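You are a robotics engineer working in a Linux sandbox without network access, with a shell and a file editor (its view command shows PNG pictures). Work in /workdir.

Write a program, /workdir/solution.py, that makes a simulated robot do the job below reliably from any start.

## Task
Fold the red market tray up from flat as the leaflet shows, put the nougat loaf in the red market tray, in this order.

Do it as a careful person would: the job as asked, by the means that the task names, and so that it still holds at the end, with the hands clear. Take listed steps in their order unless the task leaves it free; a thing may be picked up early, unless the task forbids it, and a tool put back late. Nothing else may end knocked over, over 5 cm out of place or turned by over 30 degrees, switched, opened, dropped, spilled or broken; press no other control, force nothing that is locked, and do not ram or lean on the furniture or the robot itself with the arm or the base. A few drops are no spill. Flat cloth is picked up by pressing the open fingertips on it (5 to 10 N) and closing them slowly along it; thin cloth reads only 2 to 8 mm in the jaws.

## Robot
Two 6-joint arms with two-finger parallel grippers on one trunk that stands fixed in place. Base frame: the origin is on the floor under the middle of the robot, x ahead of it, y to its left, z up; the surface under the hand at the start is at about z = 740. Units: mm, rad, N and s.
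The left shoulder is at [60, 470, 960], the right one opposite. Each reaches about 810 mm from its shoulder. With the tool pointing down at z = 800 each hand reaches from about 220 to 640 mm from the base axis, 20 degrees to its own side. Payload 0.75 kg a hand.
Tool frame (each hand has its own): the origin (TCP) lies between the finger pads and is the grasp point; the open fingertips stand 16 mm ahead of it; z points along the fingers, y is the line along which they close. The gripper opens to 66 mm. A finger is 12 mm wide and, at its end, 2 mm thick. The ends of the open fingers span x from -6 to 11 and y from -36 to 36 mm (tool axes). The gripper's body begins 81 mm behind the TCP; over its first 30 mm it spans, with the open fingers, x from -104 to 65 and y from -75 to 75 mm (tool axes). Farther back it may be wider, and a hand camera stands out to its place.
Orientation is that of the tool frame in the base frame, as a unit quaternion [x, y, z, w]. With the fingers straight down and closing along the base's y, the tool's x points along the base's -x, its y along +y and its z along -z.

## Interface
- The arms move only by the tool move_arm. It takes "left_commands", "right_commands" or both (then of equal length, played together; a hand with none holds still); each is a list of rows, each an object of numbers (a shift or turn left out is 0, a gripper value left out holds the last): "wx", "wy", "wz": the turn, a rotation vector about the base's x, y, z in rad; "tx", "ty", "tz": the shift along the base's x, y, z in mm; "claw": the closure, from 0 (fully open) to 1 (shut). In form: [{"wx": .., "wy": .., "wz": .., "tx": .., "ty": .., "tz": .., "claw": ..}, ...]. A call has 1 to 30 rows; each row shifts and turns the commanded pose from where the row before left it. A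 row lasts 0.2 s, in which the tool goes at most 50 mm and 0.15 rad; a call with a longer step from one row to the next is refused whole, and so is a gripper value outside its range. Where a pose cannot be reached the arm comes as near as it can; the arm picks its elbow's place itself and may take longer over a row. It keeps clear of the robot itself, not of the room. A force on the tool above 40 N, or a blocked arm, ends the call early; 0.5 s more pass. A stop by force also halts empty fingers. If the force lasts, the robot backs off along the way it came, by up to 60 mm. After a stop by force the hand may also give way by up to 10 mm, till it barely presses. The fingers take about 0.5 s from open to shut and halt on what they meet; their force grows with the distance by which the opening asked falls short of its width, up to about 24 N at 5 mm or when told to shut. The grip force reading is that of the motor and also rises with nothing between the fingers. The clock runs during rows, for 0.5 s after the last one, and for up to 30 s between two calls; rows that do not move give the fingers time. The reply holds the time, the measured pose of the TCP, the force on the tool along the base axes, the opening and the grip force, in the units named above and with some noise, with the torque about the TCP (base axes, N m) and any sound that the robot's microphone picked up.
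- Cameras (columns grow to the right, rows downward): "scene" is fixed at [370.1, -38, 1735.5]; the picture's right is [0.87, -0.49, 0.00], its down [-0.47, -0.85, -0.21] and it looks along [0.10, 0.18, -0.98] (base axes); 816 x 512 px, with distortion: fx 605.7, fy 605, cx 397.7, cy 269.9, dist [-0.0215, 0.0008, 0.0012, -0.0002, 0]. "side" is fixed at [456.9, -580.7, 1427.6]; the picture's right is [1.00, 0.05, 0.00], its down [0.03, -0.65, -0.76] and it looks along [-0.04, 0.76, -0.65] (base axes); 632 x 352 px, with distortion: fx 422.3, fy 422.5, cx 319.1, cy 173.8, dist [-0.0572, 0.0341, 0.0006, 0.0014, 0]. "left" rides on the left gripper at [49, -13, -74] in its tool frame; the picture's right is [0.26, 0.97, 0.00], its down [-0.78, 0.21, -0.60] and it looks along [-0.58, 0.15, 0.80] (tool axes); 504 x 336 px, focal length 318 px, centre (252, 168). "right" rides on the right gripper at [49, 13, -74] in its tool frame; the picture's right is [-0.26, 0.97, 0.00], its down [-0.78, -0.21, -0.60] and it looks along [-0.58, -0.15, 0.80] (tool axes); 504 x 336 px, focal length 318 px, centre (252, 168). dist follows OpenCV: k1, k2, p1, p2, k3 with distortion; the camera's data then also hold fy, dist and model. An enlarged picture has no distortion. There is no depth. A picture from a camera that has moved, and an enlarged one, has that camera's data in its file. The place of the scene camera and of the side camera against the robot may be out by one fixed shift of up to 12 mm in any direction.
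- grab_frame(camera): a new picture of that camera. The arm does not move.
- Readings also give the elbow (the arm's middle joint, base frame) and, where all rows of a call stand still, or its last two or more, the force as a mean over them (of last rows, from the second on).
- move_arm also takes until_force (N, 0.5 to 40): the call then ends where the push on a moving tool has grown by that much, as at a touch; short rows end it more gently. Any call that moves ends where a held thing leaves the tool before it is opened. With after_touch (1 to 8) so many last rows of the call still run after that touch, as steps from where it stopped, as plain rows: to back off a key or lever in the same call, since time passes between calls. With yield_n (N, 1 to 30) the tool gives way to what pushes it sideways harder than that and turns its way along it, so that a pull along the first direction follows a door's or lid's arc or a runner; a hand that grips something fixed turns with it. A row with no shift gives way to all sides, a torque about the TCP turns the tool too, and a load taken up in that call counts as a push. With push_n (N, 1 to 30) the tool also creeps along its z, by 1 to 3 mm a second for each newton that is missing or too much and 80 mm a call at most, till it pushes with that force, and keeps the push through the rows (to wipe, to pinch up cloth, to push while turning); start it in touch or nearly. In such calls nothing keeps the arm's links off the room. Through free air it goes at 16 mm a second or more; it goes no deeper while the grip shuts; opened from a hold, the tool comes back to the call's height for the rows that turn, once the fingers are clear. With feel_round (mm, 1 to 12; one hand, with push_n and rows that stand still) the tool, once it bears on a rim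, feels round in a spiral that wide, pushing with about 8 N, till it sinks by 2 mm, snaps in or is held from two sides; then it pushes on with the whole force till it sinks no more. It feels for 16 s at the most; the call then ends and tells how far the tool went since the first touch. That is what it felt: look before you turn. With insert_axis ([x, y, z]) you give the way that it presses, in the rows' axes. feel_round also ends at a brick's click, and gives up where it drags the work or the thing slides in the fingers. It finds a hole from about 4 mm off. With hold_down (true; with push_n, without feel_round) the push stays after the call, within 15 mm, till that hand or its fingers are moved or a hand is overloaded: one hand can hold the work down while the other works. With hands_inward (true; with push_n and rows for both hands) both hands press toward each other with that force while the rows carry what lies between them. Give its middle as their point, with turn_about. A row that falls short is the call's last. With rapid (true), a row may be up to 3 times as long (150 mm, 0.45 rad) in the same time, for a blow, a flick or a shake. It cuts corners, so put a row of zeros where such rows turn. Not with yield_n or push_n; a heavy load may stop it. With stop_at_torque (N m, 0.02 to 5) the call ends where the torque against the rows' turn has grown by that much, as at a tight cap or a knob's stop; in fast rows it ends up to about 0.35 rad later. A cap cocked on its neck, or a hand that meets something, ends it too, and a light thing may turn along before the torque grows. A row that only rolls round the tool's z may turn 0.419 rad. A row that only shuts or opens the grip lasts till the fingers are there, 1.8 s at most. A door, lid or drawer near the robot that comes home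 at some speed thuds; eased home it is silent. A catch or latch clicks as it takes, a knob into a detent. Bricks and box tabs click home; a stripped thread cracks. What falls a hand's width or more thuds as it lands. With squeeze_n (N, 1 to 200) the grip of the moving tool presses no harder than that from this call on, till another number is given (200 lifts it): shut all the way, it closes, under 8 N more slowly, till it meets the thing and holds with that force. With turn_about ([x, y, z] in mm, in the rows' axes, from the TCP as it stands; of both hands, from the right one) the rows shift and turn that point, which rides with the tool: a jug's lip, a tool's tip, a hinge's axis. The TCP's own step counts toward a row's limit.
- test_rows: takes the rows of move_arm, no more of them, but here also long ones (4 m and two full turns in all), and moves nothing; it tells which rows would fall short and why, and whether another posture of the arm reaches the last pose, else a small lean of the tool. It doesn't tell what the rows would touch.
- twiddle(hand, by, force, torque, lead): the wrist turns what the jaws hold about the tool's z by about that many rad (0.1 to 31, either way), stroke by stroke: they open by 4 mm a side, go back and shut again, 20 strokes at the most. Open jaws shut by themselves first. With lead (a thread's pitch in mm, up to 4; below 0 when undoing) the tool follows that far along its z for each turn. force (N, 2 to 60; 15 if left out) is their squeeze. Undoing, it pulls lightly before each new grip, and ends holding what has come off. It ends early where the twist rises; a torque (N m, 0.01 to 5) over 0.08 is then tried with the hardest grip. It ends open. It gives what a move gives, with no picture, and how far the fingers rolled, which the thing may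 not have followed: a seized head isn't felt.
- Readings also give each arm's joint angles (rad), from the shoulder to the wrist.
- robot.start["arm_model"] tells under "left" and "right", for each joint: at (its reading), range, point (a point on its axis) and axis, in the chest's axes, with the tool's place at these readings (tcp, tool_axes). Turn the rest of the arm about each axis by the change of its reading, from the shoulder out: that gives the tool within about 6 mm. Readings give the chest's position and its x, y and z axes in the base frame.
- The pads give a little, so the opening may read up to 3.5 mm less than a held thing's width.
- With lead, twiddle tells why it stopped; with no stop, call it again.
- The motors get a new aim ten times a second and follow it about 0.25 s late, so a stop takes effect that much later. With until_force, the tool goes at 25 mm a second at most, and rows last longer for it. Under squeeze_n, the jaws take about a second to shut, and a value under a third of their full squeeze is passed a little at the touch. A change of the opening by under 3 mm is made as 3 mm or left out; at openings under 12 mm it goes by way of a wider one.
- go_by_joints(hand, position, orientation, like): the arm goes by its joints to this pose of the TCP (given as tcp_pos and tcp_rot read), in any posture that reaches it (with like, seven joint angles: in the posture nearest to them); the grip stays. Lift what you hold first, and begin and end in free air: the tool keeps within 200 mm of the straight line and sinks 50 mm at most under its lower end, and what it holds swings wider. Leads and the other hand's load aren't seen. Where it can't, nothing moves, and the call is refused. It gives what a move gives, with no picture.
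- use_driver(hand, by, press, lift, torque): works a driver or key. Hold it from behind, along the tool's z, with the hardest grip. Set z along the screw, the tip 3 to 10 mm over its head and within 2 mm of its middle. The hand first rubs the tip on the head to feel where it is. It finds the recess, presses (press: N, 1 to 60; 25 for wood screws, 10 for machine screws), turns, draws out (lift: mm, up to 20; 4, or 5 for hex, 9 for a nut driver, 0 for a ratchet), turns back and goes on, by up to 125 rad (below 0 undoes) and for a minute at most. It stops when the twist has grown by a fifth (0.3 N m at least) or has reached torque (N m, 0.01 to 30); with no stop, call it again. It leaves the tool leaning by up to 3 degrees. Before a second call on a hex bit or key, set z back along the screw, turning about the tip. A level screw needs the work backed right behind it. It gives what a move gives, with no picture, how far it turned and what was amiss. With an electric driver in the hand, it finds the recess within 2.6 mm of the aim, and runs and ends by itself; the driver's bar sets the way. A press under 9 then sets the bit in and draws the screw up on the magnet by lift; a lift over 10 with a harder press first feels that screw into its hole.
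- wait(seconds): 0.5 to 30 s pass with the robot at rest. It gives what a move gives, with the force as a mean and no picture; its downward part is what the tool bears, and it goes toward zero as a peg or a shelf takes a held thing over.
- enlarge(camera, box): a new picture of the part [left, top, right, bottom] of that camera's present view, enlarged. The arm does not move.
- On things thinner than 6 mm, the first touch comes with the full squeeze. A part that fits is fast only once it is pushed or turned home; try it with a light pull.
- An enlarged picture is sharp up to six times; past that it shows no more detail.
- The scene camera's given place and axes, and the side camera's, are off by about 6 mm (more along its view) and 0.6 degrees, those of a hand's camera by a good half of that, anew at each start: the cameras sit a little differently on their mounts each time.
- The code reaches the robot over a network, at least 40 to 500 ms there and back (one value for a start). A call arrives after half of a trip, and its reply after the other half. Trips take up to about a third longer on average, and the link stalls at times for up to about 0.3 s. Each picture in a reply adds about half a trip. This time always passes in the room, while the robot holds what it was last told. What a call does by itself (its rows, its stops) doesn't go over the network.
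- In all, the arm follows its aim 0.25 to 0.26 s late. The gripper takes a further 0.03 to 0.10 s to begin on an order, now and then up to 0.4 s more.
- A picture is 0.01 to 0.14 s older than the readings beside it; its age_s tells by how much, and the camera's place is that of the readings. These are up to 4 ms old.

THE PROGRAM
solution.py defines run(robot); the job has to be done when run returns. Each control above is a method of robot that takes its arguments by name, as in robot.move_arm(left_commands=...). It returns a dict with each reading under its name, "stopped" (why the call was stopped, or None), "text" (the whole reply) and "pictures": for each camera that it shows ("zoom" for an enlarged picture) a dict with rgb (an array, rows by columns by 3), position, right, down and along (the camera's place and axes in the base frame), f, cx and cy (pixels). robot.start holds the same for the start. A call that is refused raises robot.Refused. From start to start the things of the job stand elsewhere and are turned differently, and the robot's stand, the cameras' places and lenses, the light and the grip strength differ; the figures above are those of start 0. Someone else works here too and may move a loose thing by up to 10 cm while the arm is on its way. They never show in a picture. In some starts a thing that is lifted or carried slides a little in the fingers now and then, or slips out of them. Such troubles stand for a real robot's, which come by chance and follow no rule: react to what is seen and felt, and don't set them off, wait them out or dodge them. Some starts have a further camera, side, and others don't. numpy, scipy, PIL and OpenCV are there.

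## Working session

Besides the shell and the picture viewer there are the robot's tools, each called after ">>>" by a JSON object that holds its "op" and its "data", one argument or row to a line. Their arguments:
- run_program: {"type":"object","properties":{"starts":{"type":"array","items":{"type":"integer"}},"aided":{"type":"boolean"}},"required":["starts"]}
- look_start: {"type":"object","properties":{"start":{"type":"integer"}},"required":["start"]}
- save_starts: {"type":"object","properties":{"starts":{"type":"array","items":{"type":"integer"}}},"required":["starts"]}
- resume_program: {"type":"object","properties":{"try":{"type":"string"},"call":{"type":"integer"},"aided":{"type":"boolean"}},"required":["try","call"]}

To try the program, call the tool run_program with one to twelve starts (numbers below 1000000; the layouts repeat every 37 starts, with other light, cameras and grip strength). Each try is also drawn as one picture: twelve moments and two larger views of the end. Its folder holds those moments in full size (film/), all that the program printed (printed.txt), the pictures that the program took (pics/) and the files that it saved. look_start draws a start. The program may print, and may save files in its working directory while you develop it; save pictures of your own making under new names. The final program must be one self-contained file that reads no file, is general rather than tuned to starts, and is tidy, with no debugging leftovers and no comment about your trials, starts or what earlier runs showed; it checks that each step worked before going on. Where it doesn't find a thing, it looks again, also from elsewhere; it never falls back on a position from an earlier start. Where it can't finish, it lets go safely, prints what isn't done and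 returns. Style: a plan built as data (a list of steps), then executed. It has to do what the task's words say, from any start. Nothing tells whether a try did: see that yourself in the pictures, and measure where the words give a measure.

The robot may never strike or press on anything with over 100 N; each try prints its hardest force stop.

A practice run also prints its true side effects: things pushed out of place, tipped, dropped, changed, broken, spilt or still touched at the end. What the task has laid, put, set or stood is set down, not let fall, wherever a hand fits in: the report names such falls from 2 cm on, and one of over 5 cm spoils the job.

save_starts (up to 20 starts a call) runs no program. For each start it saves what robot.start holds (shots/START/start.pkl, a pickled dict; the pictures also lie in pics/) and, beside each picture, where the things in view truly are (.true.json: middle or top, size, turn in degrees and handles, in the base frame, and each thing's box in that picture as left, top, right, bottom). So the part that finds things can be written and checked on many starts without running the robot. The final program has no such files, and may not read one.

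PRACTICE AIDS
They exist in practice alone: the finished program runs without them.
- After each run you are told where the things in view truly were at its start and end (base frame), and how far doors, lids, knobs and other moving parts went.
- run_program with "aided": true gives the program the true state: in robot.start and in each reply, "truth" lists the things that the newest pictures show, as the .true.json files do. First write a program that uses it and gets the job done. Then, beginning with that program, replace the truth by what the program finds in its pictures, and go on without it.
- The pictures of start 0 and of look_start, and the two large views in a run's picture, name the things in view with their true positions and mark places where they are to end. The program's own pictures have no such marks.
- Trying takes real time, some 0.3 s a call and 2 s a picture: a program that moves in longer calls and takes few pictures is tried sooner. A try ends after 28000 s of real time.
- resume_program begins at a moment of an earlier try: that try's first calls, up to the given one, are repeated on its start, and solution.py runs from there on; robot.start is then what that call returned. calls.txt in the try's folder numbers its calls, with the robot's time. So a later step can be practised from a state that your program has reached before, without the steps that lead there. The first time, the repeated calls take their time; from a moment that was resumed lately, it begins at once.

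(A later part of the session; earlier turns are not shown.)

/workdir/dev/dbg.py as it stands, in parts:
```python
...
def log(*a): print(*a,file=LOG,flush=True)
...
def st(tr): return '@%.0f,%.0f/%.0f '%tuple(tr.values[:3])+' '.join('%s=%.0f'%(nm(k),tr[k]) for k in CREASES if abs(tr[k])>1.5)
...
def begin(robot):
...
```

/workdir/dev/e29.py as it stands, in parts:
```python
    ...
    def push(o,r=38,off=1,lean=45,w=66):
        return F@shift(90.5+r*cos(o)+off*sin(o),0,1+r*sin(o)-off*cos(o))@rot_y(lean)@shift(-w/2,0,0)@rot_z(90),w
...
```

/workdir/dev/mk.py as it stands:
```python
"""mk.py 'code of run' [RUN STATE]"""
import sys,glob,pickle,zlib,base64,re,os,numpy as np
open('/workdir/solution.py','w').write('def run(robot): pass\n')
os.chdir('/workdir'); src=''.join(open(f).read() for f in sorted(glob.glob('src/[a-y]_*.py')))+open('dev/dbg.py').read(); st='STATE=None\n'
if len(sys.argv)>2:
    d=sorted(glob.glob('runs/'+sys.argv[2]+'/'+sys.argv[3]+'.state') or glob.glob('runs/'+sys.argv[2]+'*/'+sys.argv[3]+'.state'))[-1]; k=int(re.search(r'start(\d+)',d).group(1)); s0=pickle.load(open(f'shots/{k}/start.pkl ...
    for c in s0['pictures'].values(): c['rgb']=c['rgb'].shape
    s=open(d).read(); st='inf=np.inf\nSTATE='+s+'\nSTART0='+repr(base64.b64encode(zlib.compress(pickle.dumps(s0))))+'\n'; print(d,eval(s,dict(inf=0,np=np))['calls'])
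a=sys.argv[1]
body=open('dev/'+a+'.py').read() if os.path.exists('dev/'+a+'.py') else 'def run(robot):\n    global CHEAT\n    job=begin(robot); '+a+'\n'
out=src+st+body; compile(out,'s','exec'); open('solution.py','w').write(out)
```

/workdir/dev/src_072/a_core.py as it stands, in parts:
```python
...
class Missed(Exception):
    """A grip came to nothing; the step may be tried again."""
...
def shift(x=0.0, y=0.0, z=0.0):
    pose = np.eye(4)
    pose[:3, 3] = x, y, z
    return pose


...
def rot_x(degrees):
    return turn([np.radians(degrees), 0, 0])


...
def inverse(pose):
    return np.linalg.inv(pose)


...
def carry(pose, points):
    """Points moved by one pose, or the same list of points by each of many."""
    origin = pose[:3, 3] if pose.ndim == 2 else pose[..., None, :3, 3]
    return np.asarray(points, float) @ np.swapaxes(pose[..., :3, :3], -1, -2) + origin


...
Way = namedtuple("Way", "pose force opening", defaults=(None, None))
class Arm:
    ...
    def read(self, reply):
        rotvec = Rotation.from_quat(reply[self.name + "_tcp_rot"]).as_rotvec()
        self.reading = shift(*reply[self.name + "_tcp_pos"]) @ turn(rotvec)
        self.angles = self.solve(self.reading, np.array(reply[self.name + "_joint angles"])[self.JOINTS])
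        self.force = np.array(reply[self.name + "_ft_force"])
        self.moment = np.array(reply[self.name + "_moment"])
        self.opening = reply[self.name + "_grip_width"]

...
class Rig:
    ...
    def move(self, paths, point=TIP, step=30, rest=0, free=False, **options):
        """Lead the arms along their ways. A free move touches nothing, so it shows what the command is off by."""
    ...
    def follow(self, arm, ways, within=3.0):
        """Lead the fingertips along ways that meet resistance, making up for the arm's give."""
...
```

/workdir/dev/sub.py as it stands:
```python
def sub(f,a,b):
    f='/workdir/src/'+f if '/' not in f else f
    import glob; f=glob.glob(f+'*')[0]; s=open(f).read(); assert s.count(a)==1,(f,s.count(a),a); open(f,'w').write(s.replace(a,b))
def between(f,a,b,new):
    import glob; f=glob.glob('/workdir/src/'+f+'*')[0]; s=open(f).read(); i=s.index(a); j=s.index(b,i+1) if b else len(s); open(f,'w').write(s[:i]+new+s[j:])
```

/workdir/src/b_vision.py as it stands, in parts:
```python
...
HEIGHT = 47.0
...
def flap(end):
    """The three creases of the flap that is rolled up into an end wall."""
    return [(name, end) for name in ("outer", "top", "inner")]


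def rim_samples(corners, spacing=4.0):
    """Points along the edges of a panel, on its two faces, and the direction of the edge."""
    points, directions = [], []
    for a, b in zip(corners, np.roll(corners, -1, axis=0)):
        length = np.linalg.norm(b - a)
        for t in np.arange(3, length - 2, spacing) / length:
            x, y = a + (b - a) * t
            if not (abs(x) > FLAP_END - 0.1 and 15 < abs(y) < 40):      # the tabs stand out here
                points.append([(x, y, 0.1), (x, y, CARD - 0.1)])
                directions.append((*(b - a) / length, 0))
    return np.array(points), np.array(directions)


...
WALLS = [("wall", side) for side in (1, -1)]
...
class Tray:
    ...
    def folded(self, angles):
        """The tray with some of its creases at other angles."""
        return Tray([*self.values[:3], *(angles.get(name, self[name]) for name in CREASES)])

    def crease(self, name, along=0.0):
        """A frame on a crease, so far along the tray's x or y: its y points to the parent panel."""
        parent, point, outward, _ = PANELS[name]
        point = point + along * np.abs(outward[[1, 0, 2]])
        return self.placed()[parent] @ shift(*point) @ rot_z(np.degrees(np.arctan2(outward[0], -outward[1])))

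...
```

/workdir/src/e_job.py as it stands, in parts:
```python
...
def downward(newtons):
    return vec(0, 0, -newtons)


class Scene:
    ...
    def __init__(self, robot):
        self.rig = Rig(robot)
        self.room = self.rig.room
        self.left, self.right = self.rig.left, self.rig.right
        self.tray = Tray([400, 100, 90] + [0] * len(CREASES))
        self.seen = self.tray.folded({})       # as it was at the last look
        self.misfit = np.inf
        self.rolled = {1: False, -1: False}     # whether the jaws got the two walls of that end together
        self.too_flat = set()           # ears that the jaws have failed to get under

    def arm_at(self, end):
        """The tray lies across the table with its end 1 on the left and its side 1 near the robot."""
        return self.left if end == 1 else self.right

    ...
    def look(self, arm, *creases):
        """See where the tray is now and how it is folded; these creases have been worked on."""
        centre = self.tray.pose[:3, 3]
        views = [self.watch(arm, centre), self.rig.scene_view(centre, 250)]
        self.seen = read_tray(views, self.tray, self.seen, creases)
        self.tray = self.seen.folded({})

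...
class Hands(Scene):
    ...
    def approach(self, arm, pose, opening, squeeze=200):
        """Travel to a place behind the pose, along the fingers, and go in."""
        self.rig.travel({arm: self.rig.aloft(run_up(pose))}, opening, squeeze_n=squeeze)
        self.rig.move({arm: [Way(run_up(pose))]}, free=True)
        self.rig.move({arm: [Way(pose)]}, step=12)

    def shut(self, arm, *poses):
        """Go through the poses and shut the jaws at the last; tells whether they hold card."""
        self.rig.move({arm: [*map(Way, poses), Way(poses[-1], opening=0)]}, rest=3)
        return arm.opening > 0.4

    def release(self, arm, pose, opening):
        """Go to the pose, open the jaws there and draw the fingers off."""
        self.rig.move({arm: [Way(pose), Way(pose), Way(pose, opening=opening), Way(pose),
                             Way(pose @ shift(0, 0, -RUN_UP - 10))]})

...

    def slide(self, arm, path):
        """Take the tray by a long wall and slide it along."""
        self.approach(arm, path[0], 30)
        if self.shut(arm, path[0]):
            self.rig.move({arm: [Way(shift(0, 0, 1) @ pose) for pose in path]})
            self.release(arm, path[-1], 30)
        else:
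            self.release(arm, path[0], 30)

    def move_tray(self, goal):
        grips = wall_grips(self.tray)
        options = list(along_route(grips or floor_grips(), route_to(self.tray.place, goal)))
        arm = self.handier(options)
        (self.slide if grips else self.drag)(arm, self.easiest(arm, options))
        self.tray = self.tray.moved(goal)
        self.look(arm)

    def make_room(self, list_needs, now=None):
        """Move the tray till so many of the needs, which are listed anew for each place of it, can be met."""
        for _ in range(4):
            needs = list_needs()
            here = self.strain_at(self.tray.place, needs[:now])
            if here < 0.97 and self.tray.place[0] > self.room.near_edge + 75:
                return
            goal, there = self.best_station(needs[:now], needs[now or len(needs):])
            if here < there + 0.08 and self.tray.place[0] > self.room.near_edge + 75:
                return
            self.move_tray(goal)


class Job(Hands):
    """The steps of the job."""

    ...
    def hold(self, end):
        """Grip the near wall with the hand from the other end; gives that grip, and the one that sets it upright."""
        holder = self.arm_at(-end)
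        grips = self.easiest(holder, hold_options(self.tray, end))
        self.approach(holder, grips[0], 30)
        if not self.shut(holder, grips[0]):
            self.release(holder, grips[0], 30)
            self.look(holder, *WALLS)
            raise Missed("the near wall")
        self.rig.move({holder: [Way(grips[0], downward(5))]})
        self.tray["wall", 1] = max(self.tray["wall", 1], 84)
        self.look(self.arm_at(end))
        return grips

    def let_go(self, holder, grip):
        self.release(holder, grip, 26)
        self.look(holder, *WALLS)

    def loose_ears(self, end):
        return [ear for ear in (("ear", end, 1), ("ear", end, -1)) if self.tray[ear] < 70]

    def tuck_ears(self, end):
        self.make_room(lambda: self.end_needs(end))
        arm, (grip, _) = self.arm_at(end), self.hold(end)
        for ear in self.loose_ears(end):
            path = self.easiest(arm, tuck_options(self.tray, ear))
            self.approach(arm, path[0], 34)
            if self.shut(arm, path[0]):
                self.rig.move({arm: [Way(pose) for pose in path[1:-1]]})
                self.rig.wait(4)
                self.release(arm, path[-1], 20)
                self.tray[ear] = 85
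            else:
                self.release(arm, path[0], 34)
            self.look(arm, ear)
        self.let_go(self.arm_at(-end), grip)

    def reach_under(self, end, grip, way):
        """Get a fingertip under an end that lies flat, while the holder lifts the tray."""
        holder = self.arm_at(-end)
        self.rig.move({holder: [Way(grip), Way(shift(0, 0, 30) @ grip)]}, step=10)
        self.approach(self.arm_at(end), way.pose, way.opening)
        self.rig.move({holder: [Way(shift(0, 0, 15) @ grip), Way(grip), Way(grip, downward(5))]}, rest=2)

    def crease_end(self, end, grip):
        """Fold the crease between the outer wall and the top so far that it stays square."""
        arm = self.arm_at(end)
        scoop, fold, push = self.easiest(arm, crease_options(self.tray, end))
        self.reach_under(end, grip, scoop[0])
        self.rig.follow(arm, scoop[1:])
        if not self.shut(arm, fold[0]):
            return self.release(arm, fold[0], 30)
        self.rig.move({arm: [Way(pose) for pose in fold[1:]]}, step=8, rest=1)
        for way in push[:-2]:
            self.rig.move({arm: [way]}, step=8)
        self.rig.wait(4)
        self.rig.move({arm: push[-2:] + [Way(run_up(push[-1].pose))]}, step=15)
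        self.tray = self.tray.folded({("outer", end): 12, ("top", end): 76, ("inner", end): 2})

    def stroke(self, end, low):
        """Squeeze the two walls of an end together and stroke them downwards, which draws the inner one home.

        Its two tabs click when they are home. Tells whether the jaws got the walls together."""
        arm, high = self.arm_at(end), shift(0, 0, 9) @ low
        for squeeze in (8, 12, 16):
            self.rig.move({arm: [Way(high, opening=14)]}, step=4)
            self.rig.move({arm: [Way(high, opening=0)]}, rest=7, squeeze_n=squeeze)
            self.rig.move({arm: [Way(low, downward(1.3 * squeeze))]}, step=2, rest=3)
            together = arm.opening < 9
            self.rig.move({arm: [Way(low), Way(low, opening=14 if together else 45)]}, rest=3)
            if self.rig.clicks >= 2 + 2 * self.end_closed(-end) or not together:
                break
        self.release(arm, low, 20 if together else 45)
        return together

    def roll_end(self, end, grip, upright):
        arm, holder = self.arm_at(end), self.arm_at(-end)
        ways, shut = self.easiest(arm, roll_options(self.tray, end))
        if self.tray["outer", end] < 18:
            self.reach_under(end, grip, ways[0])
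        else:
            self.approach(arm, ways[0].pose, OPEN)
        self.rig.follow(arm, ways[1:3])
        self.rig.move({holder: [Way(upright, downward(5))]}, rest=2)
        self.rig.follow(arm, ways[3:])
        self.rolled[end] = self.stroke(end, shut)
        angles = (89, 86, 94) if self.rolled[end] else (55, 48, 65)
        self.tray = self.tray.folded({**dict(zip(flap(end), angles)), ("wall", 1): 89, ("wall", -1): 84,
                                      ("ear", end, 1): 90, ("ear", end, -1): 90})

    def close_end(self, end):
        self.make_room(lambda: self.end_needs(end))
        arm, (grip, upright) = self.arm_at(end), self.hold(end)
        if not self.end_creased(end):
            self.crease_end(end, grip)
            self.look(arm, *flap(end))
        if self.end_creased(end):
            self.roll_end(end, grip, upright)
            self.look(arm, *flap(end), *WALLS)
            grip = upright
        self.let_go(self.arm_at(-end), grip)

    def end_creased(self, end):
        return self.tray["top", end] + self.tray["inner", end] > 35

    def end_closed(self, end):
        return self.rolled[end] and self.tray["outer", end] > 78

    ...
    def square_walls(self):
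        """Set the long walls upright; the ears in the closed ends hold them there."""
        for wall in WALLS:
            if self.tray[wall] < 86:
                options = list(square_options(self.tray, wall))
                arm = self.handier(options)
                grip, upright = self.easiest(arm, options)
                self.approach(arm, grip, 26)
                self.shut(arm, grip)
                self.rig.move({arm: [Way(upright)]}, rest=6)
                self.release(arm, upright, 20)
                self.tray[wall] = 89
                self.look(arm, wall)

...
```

```bash
cd /workdir; sed -n '/def pump/,/def roll_end/p' dev/src_072/e_job.py
```

```text
    def pump(self, end, pose):
        """Squeeze the two walls of an end together again and again, which works the inner one down."""
        for squeeze in (200, 200, 5, 5, 5, 5, 200, 5):
            self.till_home(end, [([Way(pose, opening=0)], dict(step=4, rest=8, squeeze_n=squeeze)),
                                 ([Way(pose, opening=14)], dict(rest=4))])
        self.release(self.arm_at(end), pose, 20)

    def roll_end(self, end, grip, upright):
```

```bash
cd /workdir && f(){ echo "=== $1 $2"; sed -n "/STEP $2/,/STEP $(( $2 + 1 ))/p" runs/$1/log.txt | grep -E "follow<roll|stroke|pump|till|TEXT|saved roll" | sed 's/  */ /g; s/<[a-z_]*//; s/ r\[[-01,]*\]//' | cut -c1-100 | awk '/saved roll/{n=0} {n++} n==1||(n>10&&n<24)' ; }; dev/S 072 | grep -A3 -E "start(25|4) " | cut -c1-300; f 072_start25 6 | head -30;  f 072_start25 7 | head -30; ls runs | tail -22
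```

```text
072_start25 
  [0] [1] slide 
  [2] pinch lift to(340,300,101,9) bend [3] to(466,300,90) pinch lift bend 
  [4] to(410,-50,90) move!1.11 tuck tuck [5] to(410,90,90) move!1.05 tuck tuck [6] crease roll [7] to(424,-50,80) crease {off  o++28} roll C2 {off  o++27} {off [6.6, 10.5, 0.4] o++23} 
--
072_start4 
  [0] [1] slide 
  [2] to(458,300,12,6) pinch lift to(346,300,11,8) bend {off  e--+11} [3] to(472,300,90) {off  e--+10} pinch {off  e--+10} lift bend 
  [4] to(388,-50,90) move!1.01 tuck tuck [5] to(402,90,90) move!1.05 tuck tuck [6] crease roll roll roll roll Traceback (most recent call last):
=== 072_start25 6
## saved roll273 call 273 real 824 sim 806
 289 follow l e[2,-3,1] F[3,4,3] w34.3 | e+-=95 t+=60 i+=54
 290 follow l e[2,-5,2] F[3,4,5] w28.6 | e+-=94 t+=56 i+=81
 291 follow l e[1,-5,2] F[4,3,3] w28.2 | e+-=91 t+=54 i+=94
 292 follow l e[2,-2,-2] F[2,2,2] w27.5 | e+-=89 t+=56
 293 follow l e[2,0,-4] F[-5,-5,-4] w27.5 | @423,90/90
 294 follow l e[2,2,-7] F[-5,-4,-6] w27.5 | 
 295 till_home l e[-6,5,-2] F[-7,-4,-5] w22.1 | w-=79 t+=26 i+=128 tilt1
 296 till_home l e[-6,5,-2] F[-7,-3,-5] w22.1 | tilt1
 297 till_home l e[-6,5,-2] F[-7,-2,-6] w21.8 | @422,92/91 i+=130 tilt1
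 298 till_home l e[-6,5,-2] F[-7,-3,-6] w21.8 | t+=24 tilt1
 299 till_home l e[-5,4,-2] F[-5,-2,-6] w22.1 | tilt1
 300 till_home l e[-5,4,-2] F[-7,-5,-5] w22.4 | tilt1
 301 till_home l e[-5,4,-2] F[-6,-4,-5] w22.4 | tilt1
=== 072_start25 7
## saved roll361 call 361 real 1006 sim 988
 377 follow r e[-6,-6,-3] F[-8,4,4] w42.2 | e-+=90
 378 follow r e[-5,-4,-3] F[-7,5,3] w42.5 | i-=4
 379 follow r e[-4,-3,-2] F[-4,1,1] w39.1 | e-+=92 e--=99 t-=63 i-=35
 380 follow r e[-3,-1,-2] F[-3,0,2] w39.4 | i-=33
 381 follow r e[-2,0,-1] F[-2,-1,5] w39.4 | 
 TEXT 382 stopped in row 2 (right hand): the held thing left the tool; the commanded pose is now the
 382 follow r e[0,0,0] F[0,-2,0] w33.0 | e-+=90 e--=97 t-=60 i-=50
 383 follow r e[2,-4,7] F[-4,2,3] w35.4 | @434,-37/82 t-=64 i-=38
 384 follow r e[3,-4,9] F[0,-2,4] w35.7 | @432,-39/82 i-=46
 385 follow r e[4,-4,10] F[-4,3,3] w31.6 | e--=92 t-=59 i-=76
 386 follow r e[4,-2,9] F[0,1,3] w31.6 | w-=78 e--=89 t-=61
 387 follow r e[5,-4,10] r[-1,-2,0] F[-4,3,4] w27.9 | t-=58 i-=90
 388 follow r e[5,-1,9] F[1,-1,2] w27.2 | @430,-41/81 i-=94
072_start25
072_start28
072_start3
072_start31
072_start35
072_start4
072_start6
072_start7
075_start4
076_start25
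077_start10
077_start12
077_start13
077_start15
077_start18
077_start19
077_start20
077_start28
077_start3
077_start31
077_start6
077_start8
```

```bash
cd /workdir && sed -n '/STEP 7/,$p' runs/077_start6/log.txt | grep -v "travel<\|approach<" | sed 's/  */ /g' | cut -c1-150 | head -64;  sed -n '/STEP 4/,/STEP 5/p' runs/077_start6/log.txt | grep -v "travel<\|approach<" | sed 's/  */ /g' | cut -c1-150 | tail -22
```

```text
#### STEP 7 close the right end
 * to [392. -50. 90.]
 * move_tray left option 4 strain 0.61
 661 shut<slide l e[-1,-2,0] r[0,0,0] F[2,2,1] w0.8 | @409,55/90
 662 slide<move_tray l e[1,0,1] r[0,0,0] F[7,4,2] w0.8 | @392,-49/90
 663 release<slide l e[0,-1,-3] r[0,0,0] F[-6,-5,-2] w29.8 | 
LOOK 666 @393,-50/90 w+=91 e++=90 e-+=82 w-=89 e+-=90 e--=87 o+=89 t+=69 i+=94
 off [ 0.6 0.3 -0.3] e-++7 t+-20
 * hold left option 0 strain 0.60
 671 shut<hold l e[-1,0,1] r[0,0,0] F[4,3,2] w0.8 | 
 672 hold<close_end l e[-1,0,0] r[0,0,0] F[2,3,8] w0.8 | 
LOOK 675 @393,-51/89 w+=90 e++=90 e-+=82 w-=89 e+-=90 e--=87 o+=89 t+=68 i+=94
 off [-0.1 -0.3 -0.6] e-++7 t+-20
 * crease_end right option 0 strain 0.63
 676 reach_under<crease_end l e[-1,1,-2] r[0,0,0] F[-2,-2,-5] w0.8 | 
 680 reach_under<crease_end l e[1,1,0] r[0,0,-1] F[-1,0,11] w0.8 | @391,-48/90 o-=5 t-=2 i-=2
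 681 follow<crease_end r e[-3,-2,-1] r[0,0,0] F[-1,-1,-5] w32.0 | o-=16 t-=48 i-=12
 682 follow<crease_end r e[-4,-3,0] r[0,0,0] F[-1,0,-4] w32.0 | t-=51
 683 follow<crease_end r e[-2,-1,1] r[0,0,0] F[-1,2,2] w16.0 | o-=0 t-=24 i-=-1
 684 follow<crease_end r e[-1,0,0] r[0,0,0] F[-2,3,2] w16.0 | 
 685 shut<crease_end r e[-1,0,0] r[0,0,0] F[1,-1,2] w0.0 | 
 686 release<crease_end r e[-1,0,0] r[0,0,0] F[2,-4,-3] w30.0 | 
LOOK 689 @392,-49/89 w+=90 e++=90 e-+=82 w-=89 e+-=90 e--=87 o+=89 t+=67 i+=94 t-=15 i-=9
 off [ 0.3 -0. 0.1] e-++6 e--+3 t+-21 t--9 i-+10
 690 release<let_go l e[1,0,-2] r[0,0,0] F[-4,-3,-3] w25.8 | 
LOOK 694 @392,-49/89 w+=91 e++=90 e-+=82 w-=89 e+-=90 e--=87 o+=90 t+=67 i+=94 t-=15 i-=9
 off [-0. 0. -0.8] e-++6 t+-21 t--9 i-+10
 * hold left option 0 strain 0.61
 699 shut<hold l e[0,-1,1] r[0,0,0] F[4,4,2] w0.8 | @393,-49/89
 700 hold<close_end l e[0,-1,1] r[-1,0,0] F[3,3,7] w0.8 | 
LOOK 703 @393,-50/89 w+=91 e++=90 e-+=82 w-=89 e+-=90 e--=87 o+=90 t+=66 i+=95 t-=15 i-=9
 off [-0.6 0.2 0.1] e-++6 t+-22 t--9 i-+10
 * crease_end right option 0 strain 0.63
 704 reach_under<crease_end l e[0,2,-2] r[0,0,0] F[-1,0,-5] w0.8 | @390,-49/89 tilt1
 708 reach_under<crease_end l e[1,-1,1] r[0,0,0] F[1,2,11] w0.8 | @392,-48/89 o-=0
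 709 follow<crease_end r e[-2,-1,1] r[0,0,0] F[0,-1,-3] w32.0 | o-=12 t-=58 i-=11
 710 follow<crease_end r e[0,0,1] r[0,0,0] F[-2,2,2] w16.0 | o-=0 t-=25 i-=-1
 711 follow<crease_end r e[-1,0,1] r[0,0,0] F[-2,3,2] w16.0 | 
 712 shut<crease_end r e[0,0,2] r[0,0,0] F[1,-1,2] w0.0 | 
 713 release<crease_end r e[0,0,1] r[0,0,0] F[1,-4,-4] w30.0 | 
LOOK 716 @392,-50/89 w+=91 e++=90 e-+=82 w-=89 e+-=90 e--=87 o+=90 t+=65 i+=95 t-=19 i-=8
 off [-1.2 -1.5 0.1] e-++6 t+-23 t--6 i-+8
 717 release<let_go l e[0,-1,-1] r[0,0,0] F[-5,-4,-4] w25.8 | 
LOOK 721 @394,-49/89 w+=91 e++=89 e-+=82 w-=89 e+-=90 e--=87 o+=89 t+=65 i+=95 t-=19 i-=8
 off [ 0.3 0.5 -0.7] e-++6 t+-23 t--6 i-+8
 * hold left option 0 strain 0.61
 726 shut<hold l e[-2,0,1] r[0,0,0] F[4,3,2] w0.8 | @394,-49/89
 727 hold<close_end l e[-2,0,0] r[0,0,-1] F[-1,0,8] w0.8 | 
LOOK 730 @394,-50/89 w+=90 e++=89 e-+=82 w-=89 e+-=90 e--=87 o+=90 t+=64 i+=95 t-=19 i-=8
 off [-0.3 -0.5 -0.2] e-++6 t+-24 i++3 t--6 i-+8
 * crease_end right option 0 strain 0.63
 731 reach_under<crease_end l e[-1,1,-3] r[0,0,0] F[-2,-2,-4] w0.8 | @391,-49/89 tilt1
 735 reach_under<crease_end l e[1,1,0] r[0,0,-1] F[0,1,11] w0.8 | @392,-47/89 o-=0
 736 follow<crease_end r e[-2,-1,0] r[0,0,0] F[-1,1,-5] w32.0 | o-=12 t-=57 i-=10
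 737 follow<crease_end r e[0,0,1] r[0,0,0] F[-3,3,2] w16.0 | o-=0 t-=26 i-=-1
 738 follow<crease_end r e[-1,1,1] r[0,0,0] F[-1,3,3] w16.0 | 
 739 shut<crease_end r e[0,1,1] r[0,0,0] F[1,-1,2] w0.0 | 
 740 release<crease_end r e[0,-1,0] r[0,0,0] F[2,-4,-3] w30.0 | 
LOOK 743 @393,-47/89 w+=89 e++=89 e-+=82 w-=89 e+-=90 e--=87 o+=90 t+=63 i+=95 t-=21 i-=6
 off [-0.4 0. -0.2] e-++6 t+-25 i++3 t--5 i-+7
 744 release<let_go l e[0,0,-2] r[0,0,0] F[-5,-4,-3] w25.8 | 
LOOK 748 @394,-47/89 w+=90 e++=89 e-+=82 w-=89 e+-=89 e--=87 o+=90 t+=63 i+=95 t-=21 i-=6
 off [ 0.2 -0.1 -0.2] e-++6 t+-25 i++4 t--5 i-+7
 * hold left option 0 strain 0.62
 * move_tray left option 10 strain 0.70
 519 shut<slide l e[-2,-2,0] r[0,0,0] F[1,3,4] w0.8 | @412,121/83 w+=87
 520 slide<move_tray l e[1,0,0] r[0,0,0] F[6,6,2] w0.8 | @420,-48/80
 521 release<slide l e[1,0,-3] r[0,0,0] F[-6,-6,-3] w29.8 | w+=76
LOOK 524 @421,-50/80 w+=77 e++=38 e-+=82 w-=78 e+-=10 e--=-3 i+=2
 off [-0.8 -0.2 -0.1] e+++13 e-++6
 * hold left option 0 strain 0.61
 529 shut<hold l e[-1,-2,0] r[0,0,0] F[4,4,1] w0.8 | @421,-51/80 w+=83
 530 hold<tuck_ears l e[-1,-1,0] r[0,0,-1] F[0,1,8] w0.8 | 
LOOK 533 @422,-51/79 w+=84 e++=38 e-+=82 w-=78 e+-=10 i+=2
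 off [ 0.2 -1.1 -0.7] e+++13 e-++6
 * tuck_ears right option 0 strain 0.61
 537 shut<tuck_ears r e[-1,0,-1] r[0,0,0] F[1,-2,7] w0.8 | 
 539 tuck_ears<play r e[-1,1,0] r[0,0,1] F[-4,3,4] w0.8 | w-=85 e--=146
 541 release<tuck_ears r e[-1,1,-3] r[0,0,0] F[0,0,-3] w19.8 | w-=78 e--=84
LOOK 544 @422,-52/79 w+=85 e++=38 e-+=82 w-=80 e+-=10 e--=86 i+=2
 off [-0. -1.3 -0.7] e+++12 e-++6
 545 release<let_go l e[-1,0,-3] r[0,0,0] F[-4,-6,-2] w25.8 | @423,-52/80 w+=76
LOOK 549 @422,-52/80 w+=78 e++=38 e-+=82 w-=80 e+-=10 e--=86 i+=2
 off [-1. 0.7 -0.5] e+++12 e-++6
## saved s4 call 549 real 1309 sim 1468
#### STEP 5 turn in the left ears
```

```bash
cd /workdir
python3 - <<'E'
exec(open('dev/sub.py').read())
between('e_','    def slide(self, arm, path):','    def move_tray(self, goal):','''    def take_wall(self, arm, grip):
        """Come down astride the long wall at this grip, however it leans, and shut the jaws on it."""
        walls = [inverse(grip) @ self.tray.crease(wall) @ rot_x(90 - self.tray[wall]) for wall in WALLS]
        low, high = min((carry(wall, [(0, 0, 22), (0, 0, HEIGHT)])[:, 1] for wall in walls), key=np.linalg.norm)
        self.approach(arm, grip @ shift(0, (low + high) / 2), 30 + abs(high - low))
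        if not self.shut(arm, grip):
            self.release(arm, grip, 40)
            self.look(arm, *WALLS)
            raise Missed("a long wall")

    def slide(self, arm, path):
        """Take the tray by a long wall and slide it along."""
        self.take_wall(arm, path[0])
        self.rig.move({arm: [Way(shift(0, 0, 1) @ pose) for pose in path]})
        self.release(arm, path[-1], 38)

''')
sub('e_','''        self.approach(holder, grips[0], 30)
        if not self.shut(holder, grips[0]):
            self.release(holder, grips[0], 30)
            self.look(holder, *WALLS)
            raise Missed("the near wall")
''','''        self.take_wall(holder, grips[0])
''')
sub('e_','''                self.approach(arm, grip, 26)
                self.shut(arm, grip)
''','''                self.take_wall(arm, grip)
''')
sub('e_','''        for _ in range(4):
            needs = list_needs()''','''        for _ in range(5):
            needs = list_needs()''')
sub('e_','''            self.move_tray(goal)


class Job''','''            self.move_tray(goal)
        raise Missed("the tray's place")


class Job''')
between('e_','    def stroke(self, end, low):','    def roll_end(self','''    def squeeze_end(self, arm, low):
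        """Squeeze the two walls of an end together, harder and lower down where the tabs stick on the floor."""
        for height, squeeze in ((9, 8), (9, 200), (4, 200), (1, 200)):
            pose = shift(0, 0, height) @ low
            self.rig.move({arm: [Way(pose, opening=14 if squeeze == 8 else 22)]}, step=4, rest=1)
            self.rig.move({arm: [Way(pose, opening=0)]}, rest=7, squeeze_n=squeeze)
            if arm.opening < 9:
                return True
        return False

    def stroke_end(self, end, low):
        """Stroke the two walls of an end downwards, which draws the inner one home: its two tabs then click."""
        arm, high = self.arm_at(end), shift(0, 0, 9) @ low
        for squeeze in (8, 12, 16):
            if self.rig.clicks < 2 + 2 * self.end_closed(-end):
                self.rig.move({arm: [Way(high, opening=0)]}, rest=7, squeeze_n=squeeze)
                self.rig.move({arm: [Way(low, downward(1.3 * squeeze))]}, step=2, rest=3)
                self.rig.move({arm: [Way(low), Way(low, opening=14)]}, rest=3)
                self.rig.move({arm: [Way(high)]}, step=4)

''')
sub('e_','''        self.rolled[end] = self.stroke(end, shut)
''','''        self.rolled[end] = self.squeeze_end(arm, shut)
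        if self.rolled[end]:
            self.stroke_end(end, shut)
        self.release(arm, shift(0, 0, 9) @ shut, 20 if self.rolled[end] else 45)
''')
sub('e_','''        self.too_flat = set()           # ears that the jaws have failed to get under''','''        self.too_flat = set()           # ears that have turned out to need more folding''')
sub('e_','''        return [ear for ear in (("ear", end, 1), ("ear", end, -1)) if self.tray[ear] < 70]''','''        return [ear for ear in ears_at(end) if self.tray[ear] < 70 or ear in self.too_flat]''')
sub('e_','''                self.tray[ear] = 85
''','''                self.tray[ear] = 85
                self.too_flat.discard(ear)
''')
between('e_','        self.reach_under(end, grip, scoop[0])\n        self.rig.follow(arm, scoop[1:])','        for way in push[:-2]:','''        self.reach_under(end, grip, scoop[0])
        if self.tray["top", end] + self.tray["inner", end] < 15:
            self.rig.follow(arm, scoop[1:])
            if not self.shut(arm, fold[0]):
                self.too_flat.update(ears_at(end))      # they may have held the outer wall down
                return self.release(arm, fold[0], 30)
            self.rig.move({arm: [Way(pose) for pose in fold[1:]]}, step=8, rest=1)
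            self.rig.move({arm: push[:1]}, step=8)
''')
sub('e_','for way in push[:-2]:','for way in push[1:-2]:')
sub('e_','''    def close_end(self, end):
''','''    def close_end(self, end):
        if self.loose_ears(end) and not self.end_creased(end):
            self.tuck_ears(end)
''')
sub('e_','''        self.tray = self.tray.folded({**dict(zip(flap(end), angles)), ("wall", 1): 89, ("wall", -1): 84,
                                      ("ear", end, 1): 90, ("ear", end, -1): 90})''','''        self.tray = self.tray.folded(dict(zip(flap(end) + ears_at(end) + WALLS, (*angles, 90, 90, 89, 84))))''')
sub('b_','''def rim_samples(''','''def ears_at(end):
    return [("ear", end, side) for side in (1, -1)]


def rim_samples(''')
E
cat > dev/r1.py <<'E'
def run(robot):
    job=begin(robot); g,u=map(np.array,job.extra); end=ENDX
    Job.roll_end(job,end,g,u); job.look(job.arm_at(end),*flap(end),*WALLS); job.let_go(job.arm_at(-end),u); print(job.rig.clicks,job.rolled,st(job.tray))
E
sed -i 's/ENDX/-1/' dev/r1.py; python3 dev/mk.py r1 077_start15 roll366
```

```text
runs/077_start15/roll366.state 366
```

>>> {"op": "resume_program", "data": {
  "try": "077_start15",
  "call": 366,
  "aided": true
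}}

```text
start 15: the program ran to its end; ended at 1085 s after 36 calls; force stops 0; side effects: none; picture: runs/078_start15/film.png
truly, at the start (base frame, mm): red market tray middle [357.0, 121.0, 741.0], turned -90.0 degrees; nougat loaf middle [488.0, -121.0, 757.0], turned -82.0 degrees; red market tray inside top [361.0, 121.0, 742.0], turned -90.0 degrees; red market tray right inner wall middle [356.0, -44.0, 741.0], turned to -0.0 degrees (shut 90.0, open 0.0); red market tray right wall top middle [356.0, -19.0, 741.0], turned to -0.0 degrees (shut 90.0, open 0.0); red market tray right outer wall middle [356.0, 7.0, 741.0], turned to 0.0 degrees (shut 90.0, open 0.0); red market tray right front ear middle [282.0, 11.0, 741.0], turned to 0.0 degrees (shut 90.0, open 0.0); red market tray right back ear middle [430.0, 10.0, 741.0], turned to 0.0 degrees (shut 90.0, open 0.0); red market tray left outer wall middle [358.0, 236.0, 741.0], turned to 0.0 degrees (shut 90.0, open 0.0); red market tray left wall top middle [358.0, 262.0, 741.0], turned to -0.0 degrees (shut 90.0, open 0.0); red market tray left inner wall middle [358.0, 287.0, 741.0], turned to -0.0 degrees (shut 90.0, open 0.0); red market tray left front ear middle [284.0, 233.0, 741.0], turned to -0.0 degrees (shut 90.0, open 0.0); red market tray left back ear middle [432.0, 232.0, 741.0], turned to 0.0 degrees (shut 90.0, open 0.0); red market tray front wall middle [281.0, 122.0, 741.0], turned to -0.0 degrees (shut 90.0, open 0.0); red market tray back wall middle [433.0, 121.0, 741.0], turned to -0.0 degrees (shut 90.0, open 0.0)
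truly, at the end (base frame, mm): red market tray middle [403.0, -50.0, 741.0], turned -89.0 degrees; nougat loaf middle [551.0, -262.0, 757.0], turned 0.0 degrees; red market tray inside top [407.0, -50.0, 742.0], turned -89.0 degrees; red market tray right wall top middle [404.0, -139.0, 788.0], turned to 94.1 degrees (shut 90.0, open 0.0); red market tray left wall top middle [401.0, 39.0, 788.0], turned to 87.5 degrees (shut 90.0, open 0.0); red market tray right front ear middle [375.0, -139.0, 763.0], turned to 89.5 degrees (shut 90.0, open 0.0); red market tray right outer wall middle [404.0, -141.0, 765.0], turned to 89.5 degrees (shut 90.0, open 0.0); red market tray right inner wall middle [404.0, -136.0, 765.0], turned to 86.3 degrees (shut 90.0, open 0.0); red market tray left outer wall middle [401.0, 41.0, 765.0], turned to 89.4 degrees (shut 90.0, open 0.0); red market tray right back ear middle [434.0, -138.0, 763.0], turned to 89.4 degrees (shut 90.0, open 0.0); red market tray left front ear middle [372.0, 38.0, 763.0], turned to 89.4 degrees (shut 90.0, open 0.0); red market tray left inner wall middle [401.0, 36.0, 765.0], turned to 91.7 degrees (shut 90.0, open 0.0); red market tray left back ear middle [431.0, 39.0, 763.0], turned to 89.4 degrees (shut 90.0, open 0.0); red market tray front wall middle [351.0, -51.0, 765.0], turned to 90.4 degrees (shut 90.0, open 0.0); red market tray back wall middle [455.0, -49.0, 765.0], turned to 89.4 degrees (shut 90.0, open 0.0); leaflet middle [765.0, 17.0, 873.0], turned -83.0 degrees
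truly, parts that move: red market tray right inner wall turns from 90 (shut) to 0 (open) degrees: -0 at the start, -0.1 to 107 on the way, 86.3 at the end; red market tray right wall top turns from 90 (shut) to 0 (open) degrees: -0 at the start, -0.3 to 129.7 on the way, 94.1 at the end; red market tray right outer wall turns from 90 (shut) to 0 (open) degrees: 0 at the start, -5.9 to 90.5 on the way, 89.5 at the end; red market tray right front ear turns from 90 (shut) to 0 (open) degrees: 0 at the start, -0.3 to 144.3 on the way, 89.5 at the end; red market tray right back ear turns from 90 (shut) to 0 (open) degrees: 0 at the start, -1.5 to 145.3 on the way, 89.4 at the end; red market tray left outer wall turns from 90 (shut) to 0 (open) degrees: 0 at the start, -2.6 to 90.6 on the way, 89.4 at the end; red market tray left wall top turns from 90 (shut) to 0 (open) degrees: -0 at the start, -0 to 103.5 on the way, 87.5 at the end; red market tray left inner wall turns from 90 (shut) to 0 (open) degrees: -0 at the start, -0 to 119.6 on the way, 91.7 at the end
4 {1: True, -1: True} @398,-48/91 w+=92 e++=88 e-+=90 w-=90 e+-=88 e--=90 o+=91 t+=66 i+=95 o-=87 t-=77 i-=94
```

```bash
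cd /workdir && dev/G 078 12 130; python3 dev/mk.py 'play(job,7,9)' 077_start6 s6
```

```text
 377 f r e[-4,-3,-2] F[-5,2,3] w66.0 | e-+=90 o-=90 tilt1
 378 f r e[-2,-3,0] F[-1,-2,2] w42.0 | @402,-44/92 o-=88
 379 f r e[-2,-1,-1] F[-1,0,-3] w39.0 | t-=95 i-=3
 380 f r e[-1,-1,0] F[-4,5,3] w35.4 | o-=90 t-=103 i-=8
 381 f r e[1,-2,0] F[-2,3,2] w29.4 | i-=27
 382 f r e[2,-1,0] F[-3,5,2] w23.4 | t-=105 i-=43
 383 f r e[4,-2,2] F[3,-2,5] w18.0 | i-=55
 384 f r e[6,-2,3] F[5,-2,6] w18.3 | 
 385 f r e[7,-1,4] F[5,-3,6] w18.3 | @400,-45/91
 386 squeeze_end r e[6,1,2] F[6,-4,-2] w15.9 | t-=98 i-=64
 387 squeeze_end r e[6,1,2] F[6,-3,-2] w15.9 | 
 388 squeeze_end r e[4,-1,2] F[4,-2,-1] w22.2 | t-=101 i-=61
 389 squeeze_end r e[1,-3,3] F[3,-1,1] w5.4 | w+=89 t-=73 i-=107
 390 stroke_end r e[1,-3,3] F[3,-1,0] w5.7 | 
 TEXT 391 heard: click, click
 391 stroke_end r e[1,0,-2] F[1,0,17] w6.0 | t-=94 i-=86
 392 stroke_end r e[-1,-1,-2] F[0,1,7] w13.8 | 
 393 stroke_end r e[-2,-2,-4] F[3,-4,-4] w14.1 | 
 394 release r e[-2,-1,-3] F[1,-1,-4] w20.1 | 
LOOK 397 @399,-45/91 w+=89 e++=88 e-+=90 w-=90 e+-=88 e--=90 o+=90 t+=66 i+=95 o-=88 t-=78 i-=94
 off [-0.9 0.9 0.3] t+-21 t--17 i-+8
 398 release l e[-7,-9,14] F[-6,-5,-4] w25.8 | @398,-48/91
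LOOK 402 @398,-48/91 w+=92 e++=88 e-+=90 w-=90 e+-=88 e--=90 o+=91 t+=66 i+=95 o-=87 t-=77 i-=94
 off [-0.7 -0.4 0.2] t+-22 t--17 i-+8
runs/077_start6/s6.state 657
```

```bash
cd /workdir && python3 - <<'E'
import glob,re
rows=[]
for d in sorted(glob.glob('runs/07[127]_*/log.txt')):
    stop=None
    for l in open(d):
        m=re.search(r'TEXT (\d+) stopped in row \d+ \((\w+) hand\): (.{14})',l)
        if m: stop=m.groups(); continue
        m=re.match(r'\s+(\d+) (\S+)\s+([lr]) e(\[.*?\])',l)
        if m and m.group(2).startswith(('release<let_go','roll_end<')):
            rows.append((stop is not None and stop[1][0]!=m.group(3), m.group(2)[:8], m.group(4), d[5:16], m.group(1)))
        if m and stop and m.group(3)!=stop[1][0]: stop=None
for s in (True,False):
    print(s, [(r[1][:3],r[2]) for r in rows if r[0]==s][:45])
E
grep -h "stopped in" runs/07[127]_*/log.txt | sed 's/.*hand): //' | sort | uniq -c
```

```text
True [('rel', '[6,-4,12]'), ('rel', '[-3,-4,7]'), ('rel', '[-3,-7,8]'), ('rel', '[11,-3,14]'), ('rel', '[2,-9,13]'), ('rel', '[5,-5,11]'), ('rol', '[2,-4,0]'), ('rol', '[-1,-4,7]'), ('rel', '[5,-10,15]'), ('rel', '[-7,-10,14]'), ('rel', '[4,-6,11]'), ('rel', '[-6,-9,11]')]
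False [('rel', '[-1,0,-1]'), ('rel', '[1,-1,-3]'), ('rol', '[1,2,0]'), ('rol', '[0,1,1]'), ('rel', '[-1,0,0]'), ('rel', '[-1,-1,-3]'), ('rel', '[1,2,-3]'), ('rol', '[-1,3,0]'), ('rel', '[1,-1,-2]'), ('rol', '[2,2,-1]'), ('rel', '[0,0,-2]'), ('rel', '[-1,-1,-4]'), ('rol', '[0,1,2]'), ('rel', '[0,0,-2]'), ('rol', '[1,1,1]'), ('rel', '[0,-1,-1]'), ('rel', '[-1,-1,-1]'), ('rel', '[-1,0,0]'), ('rol', '[0,-1,3]'), ('rel', '[1,0,1]'), ('rol', '[0,1,0]'), ('rel', '[0,1,-3]'), ('rel', '[1,-1,-2]'), ('rol', '[-1,1,1]'), ('rel', '[0,-1,-2]'), ('rol', '[1,0,-1]'), ('rel', '[-1,-1,-2]'), ('rel', '[-1,-1,-3]'), ('rel', '[-1,0,-2]'), ('rol', '[-1,0,1]'), ('rel', '[-1,-1,-1]'), ('rol', '[0,1,0]'), ('rel', '[-1,0,-2]'), ('rel', '[0,0,-2]'), ('rel', '[-1,2,-3]'), ('rol', '[1,0,1]'), ('rel', '[0,0,-3]'), ('rol', '[1,-2,0]'), ('rel', '[1,-3,-2]'), ('rel', '[-1,1,-3]'), ('rel', '[0,0,-3]'), ('rol', '[-1,1,0]'), ('rel', '[-1,0,-4]'), ('rol', '[0,1,-1]'), ('rel', '[-3,0,-2]')]
      1 the force on the tool passed its limit at 40 N (the readings are from after the stop) (hand on the other arm); the comma
      1 the force on the tool passed its limit at 40 N (the readings are from after the stop); the commanded pose is now the me
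      1 the force on the tool passed its limit at 40 N (the readings are from after the stop); the commanded pose is now the mea
      1 the force on the tool passed its limit at 48 N (the readings are from after the stop); the commanded pose is now the mea
     16 the held thing left the tool; the commanded pose is now the measured one
```

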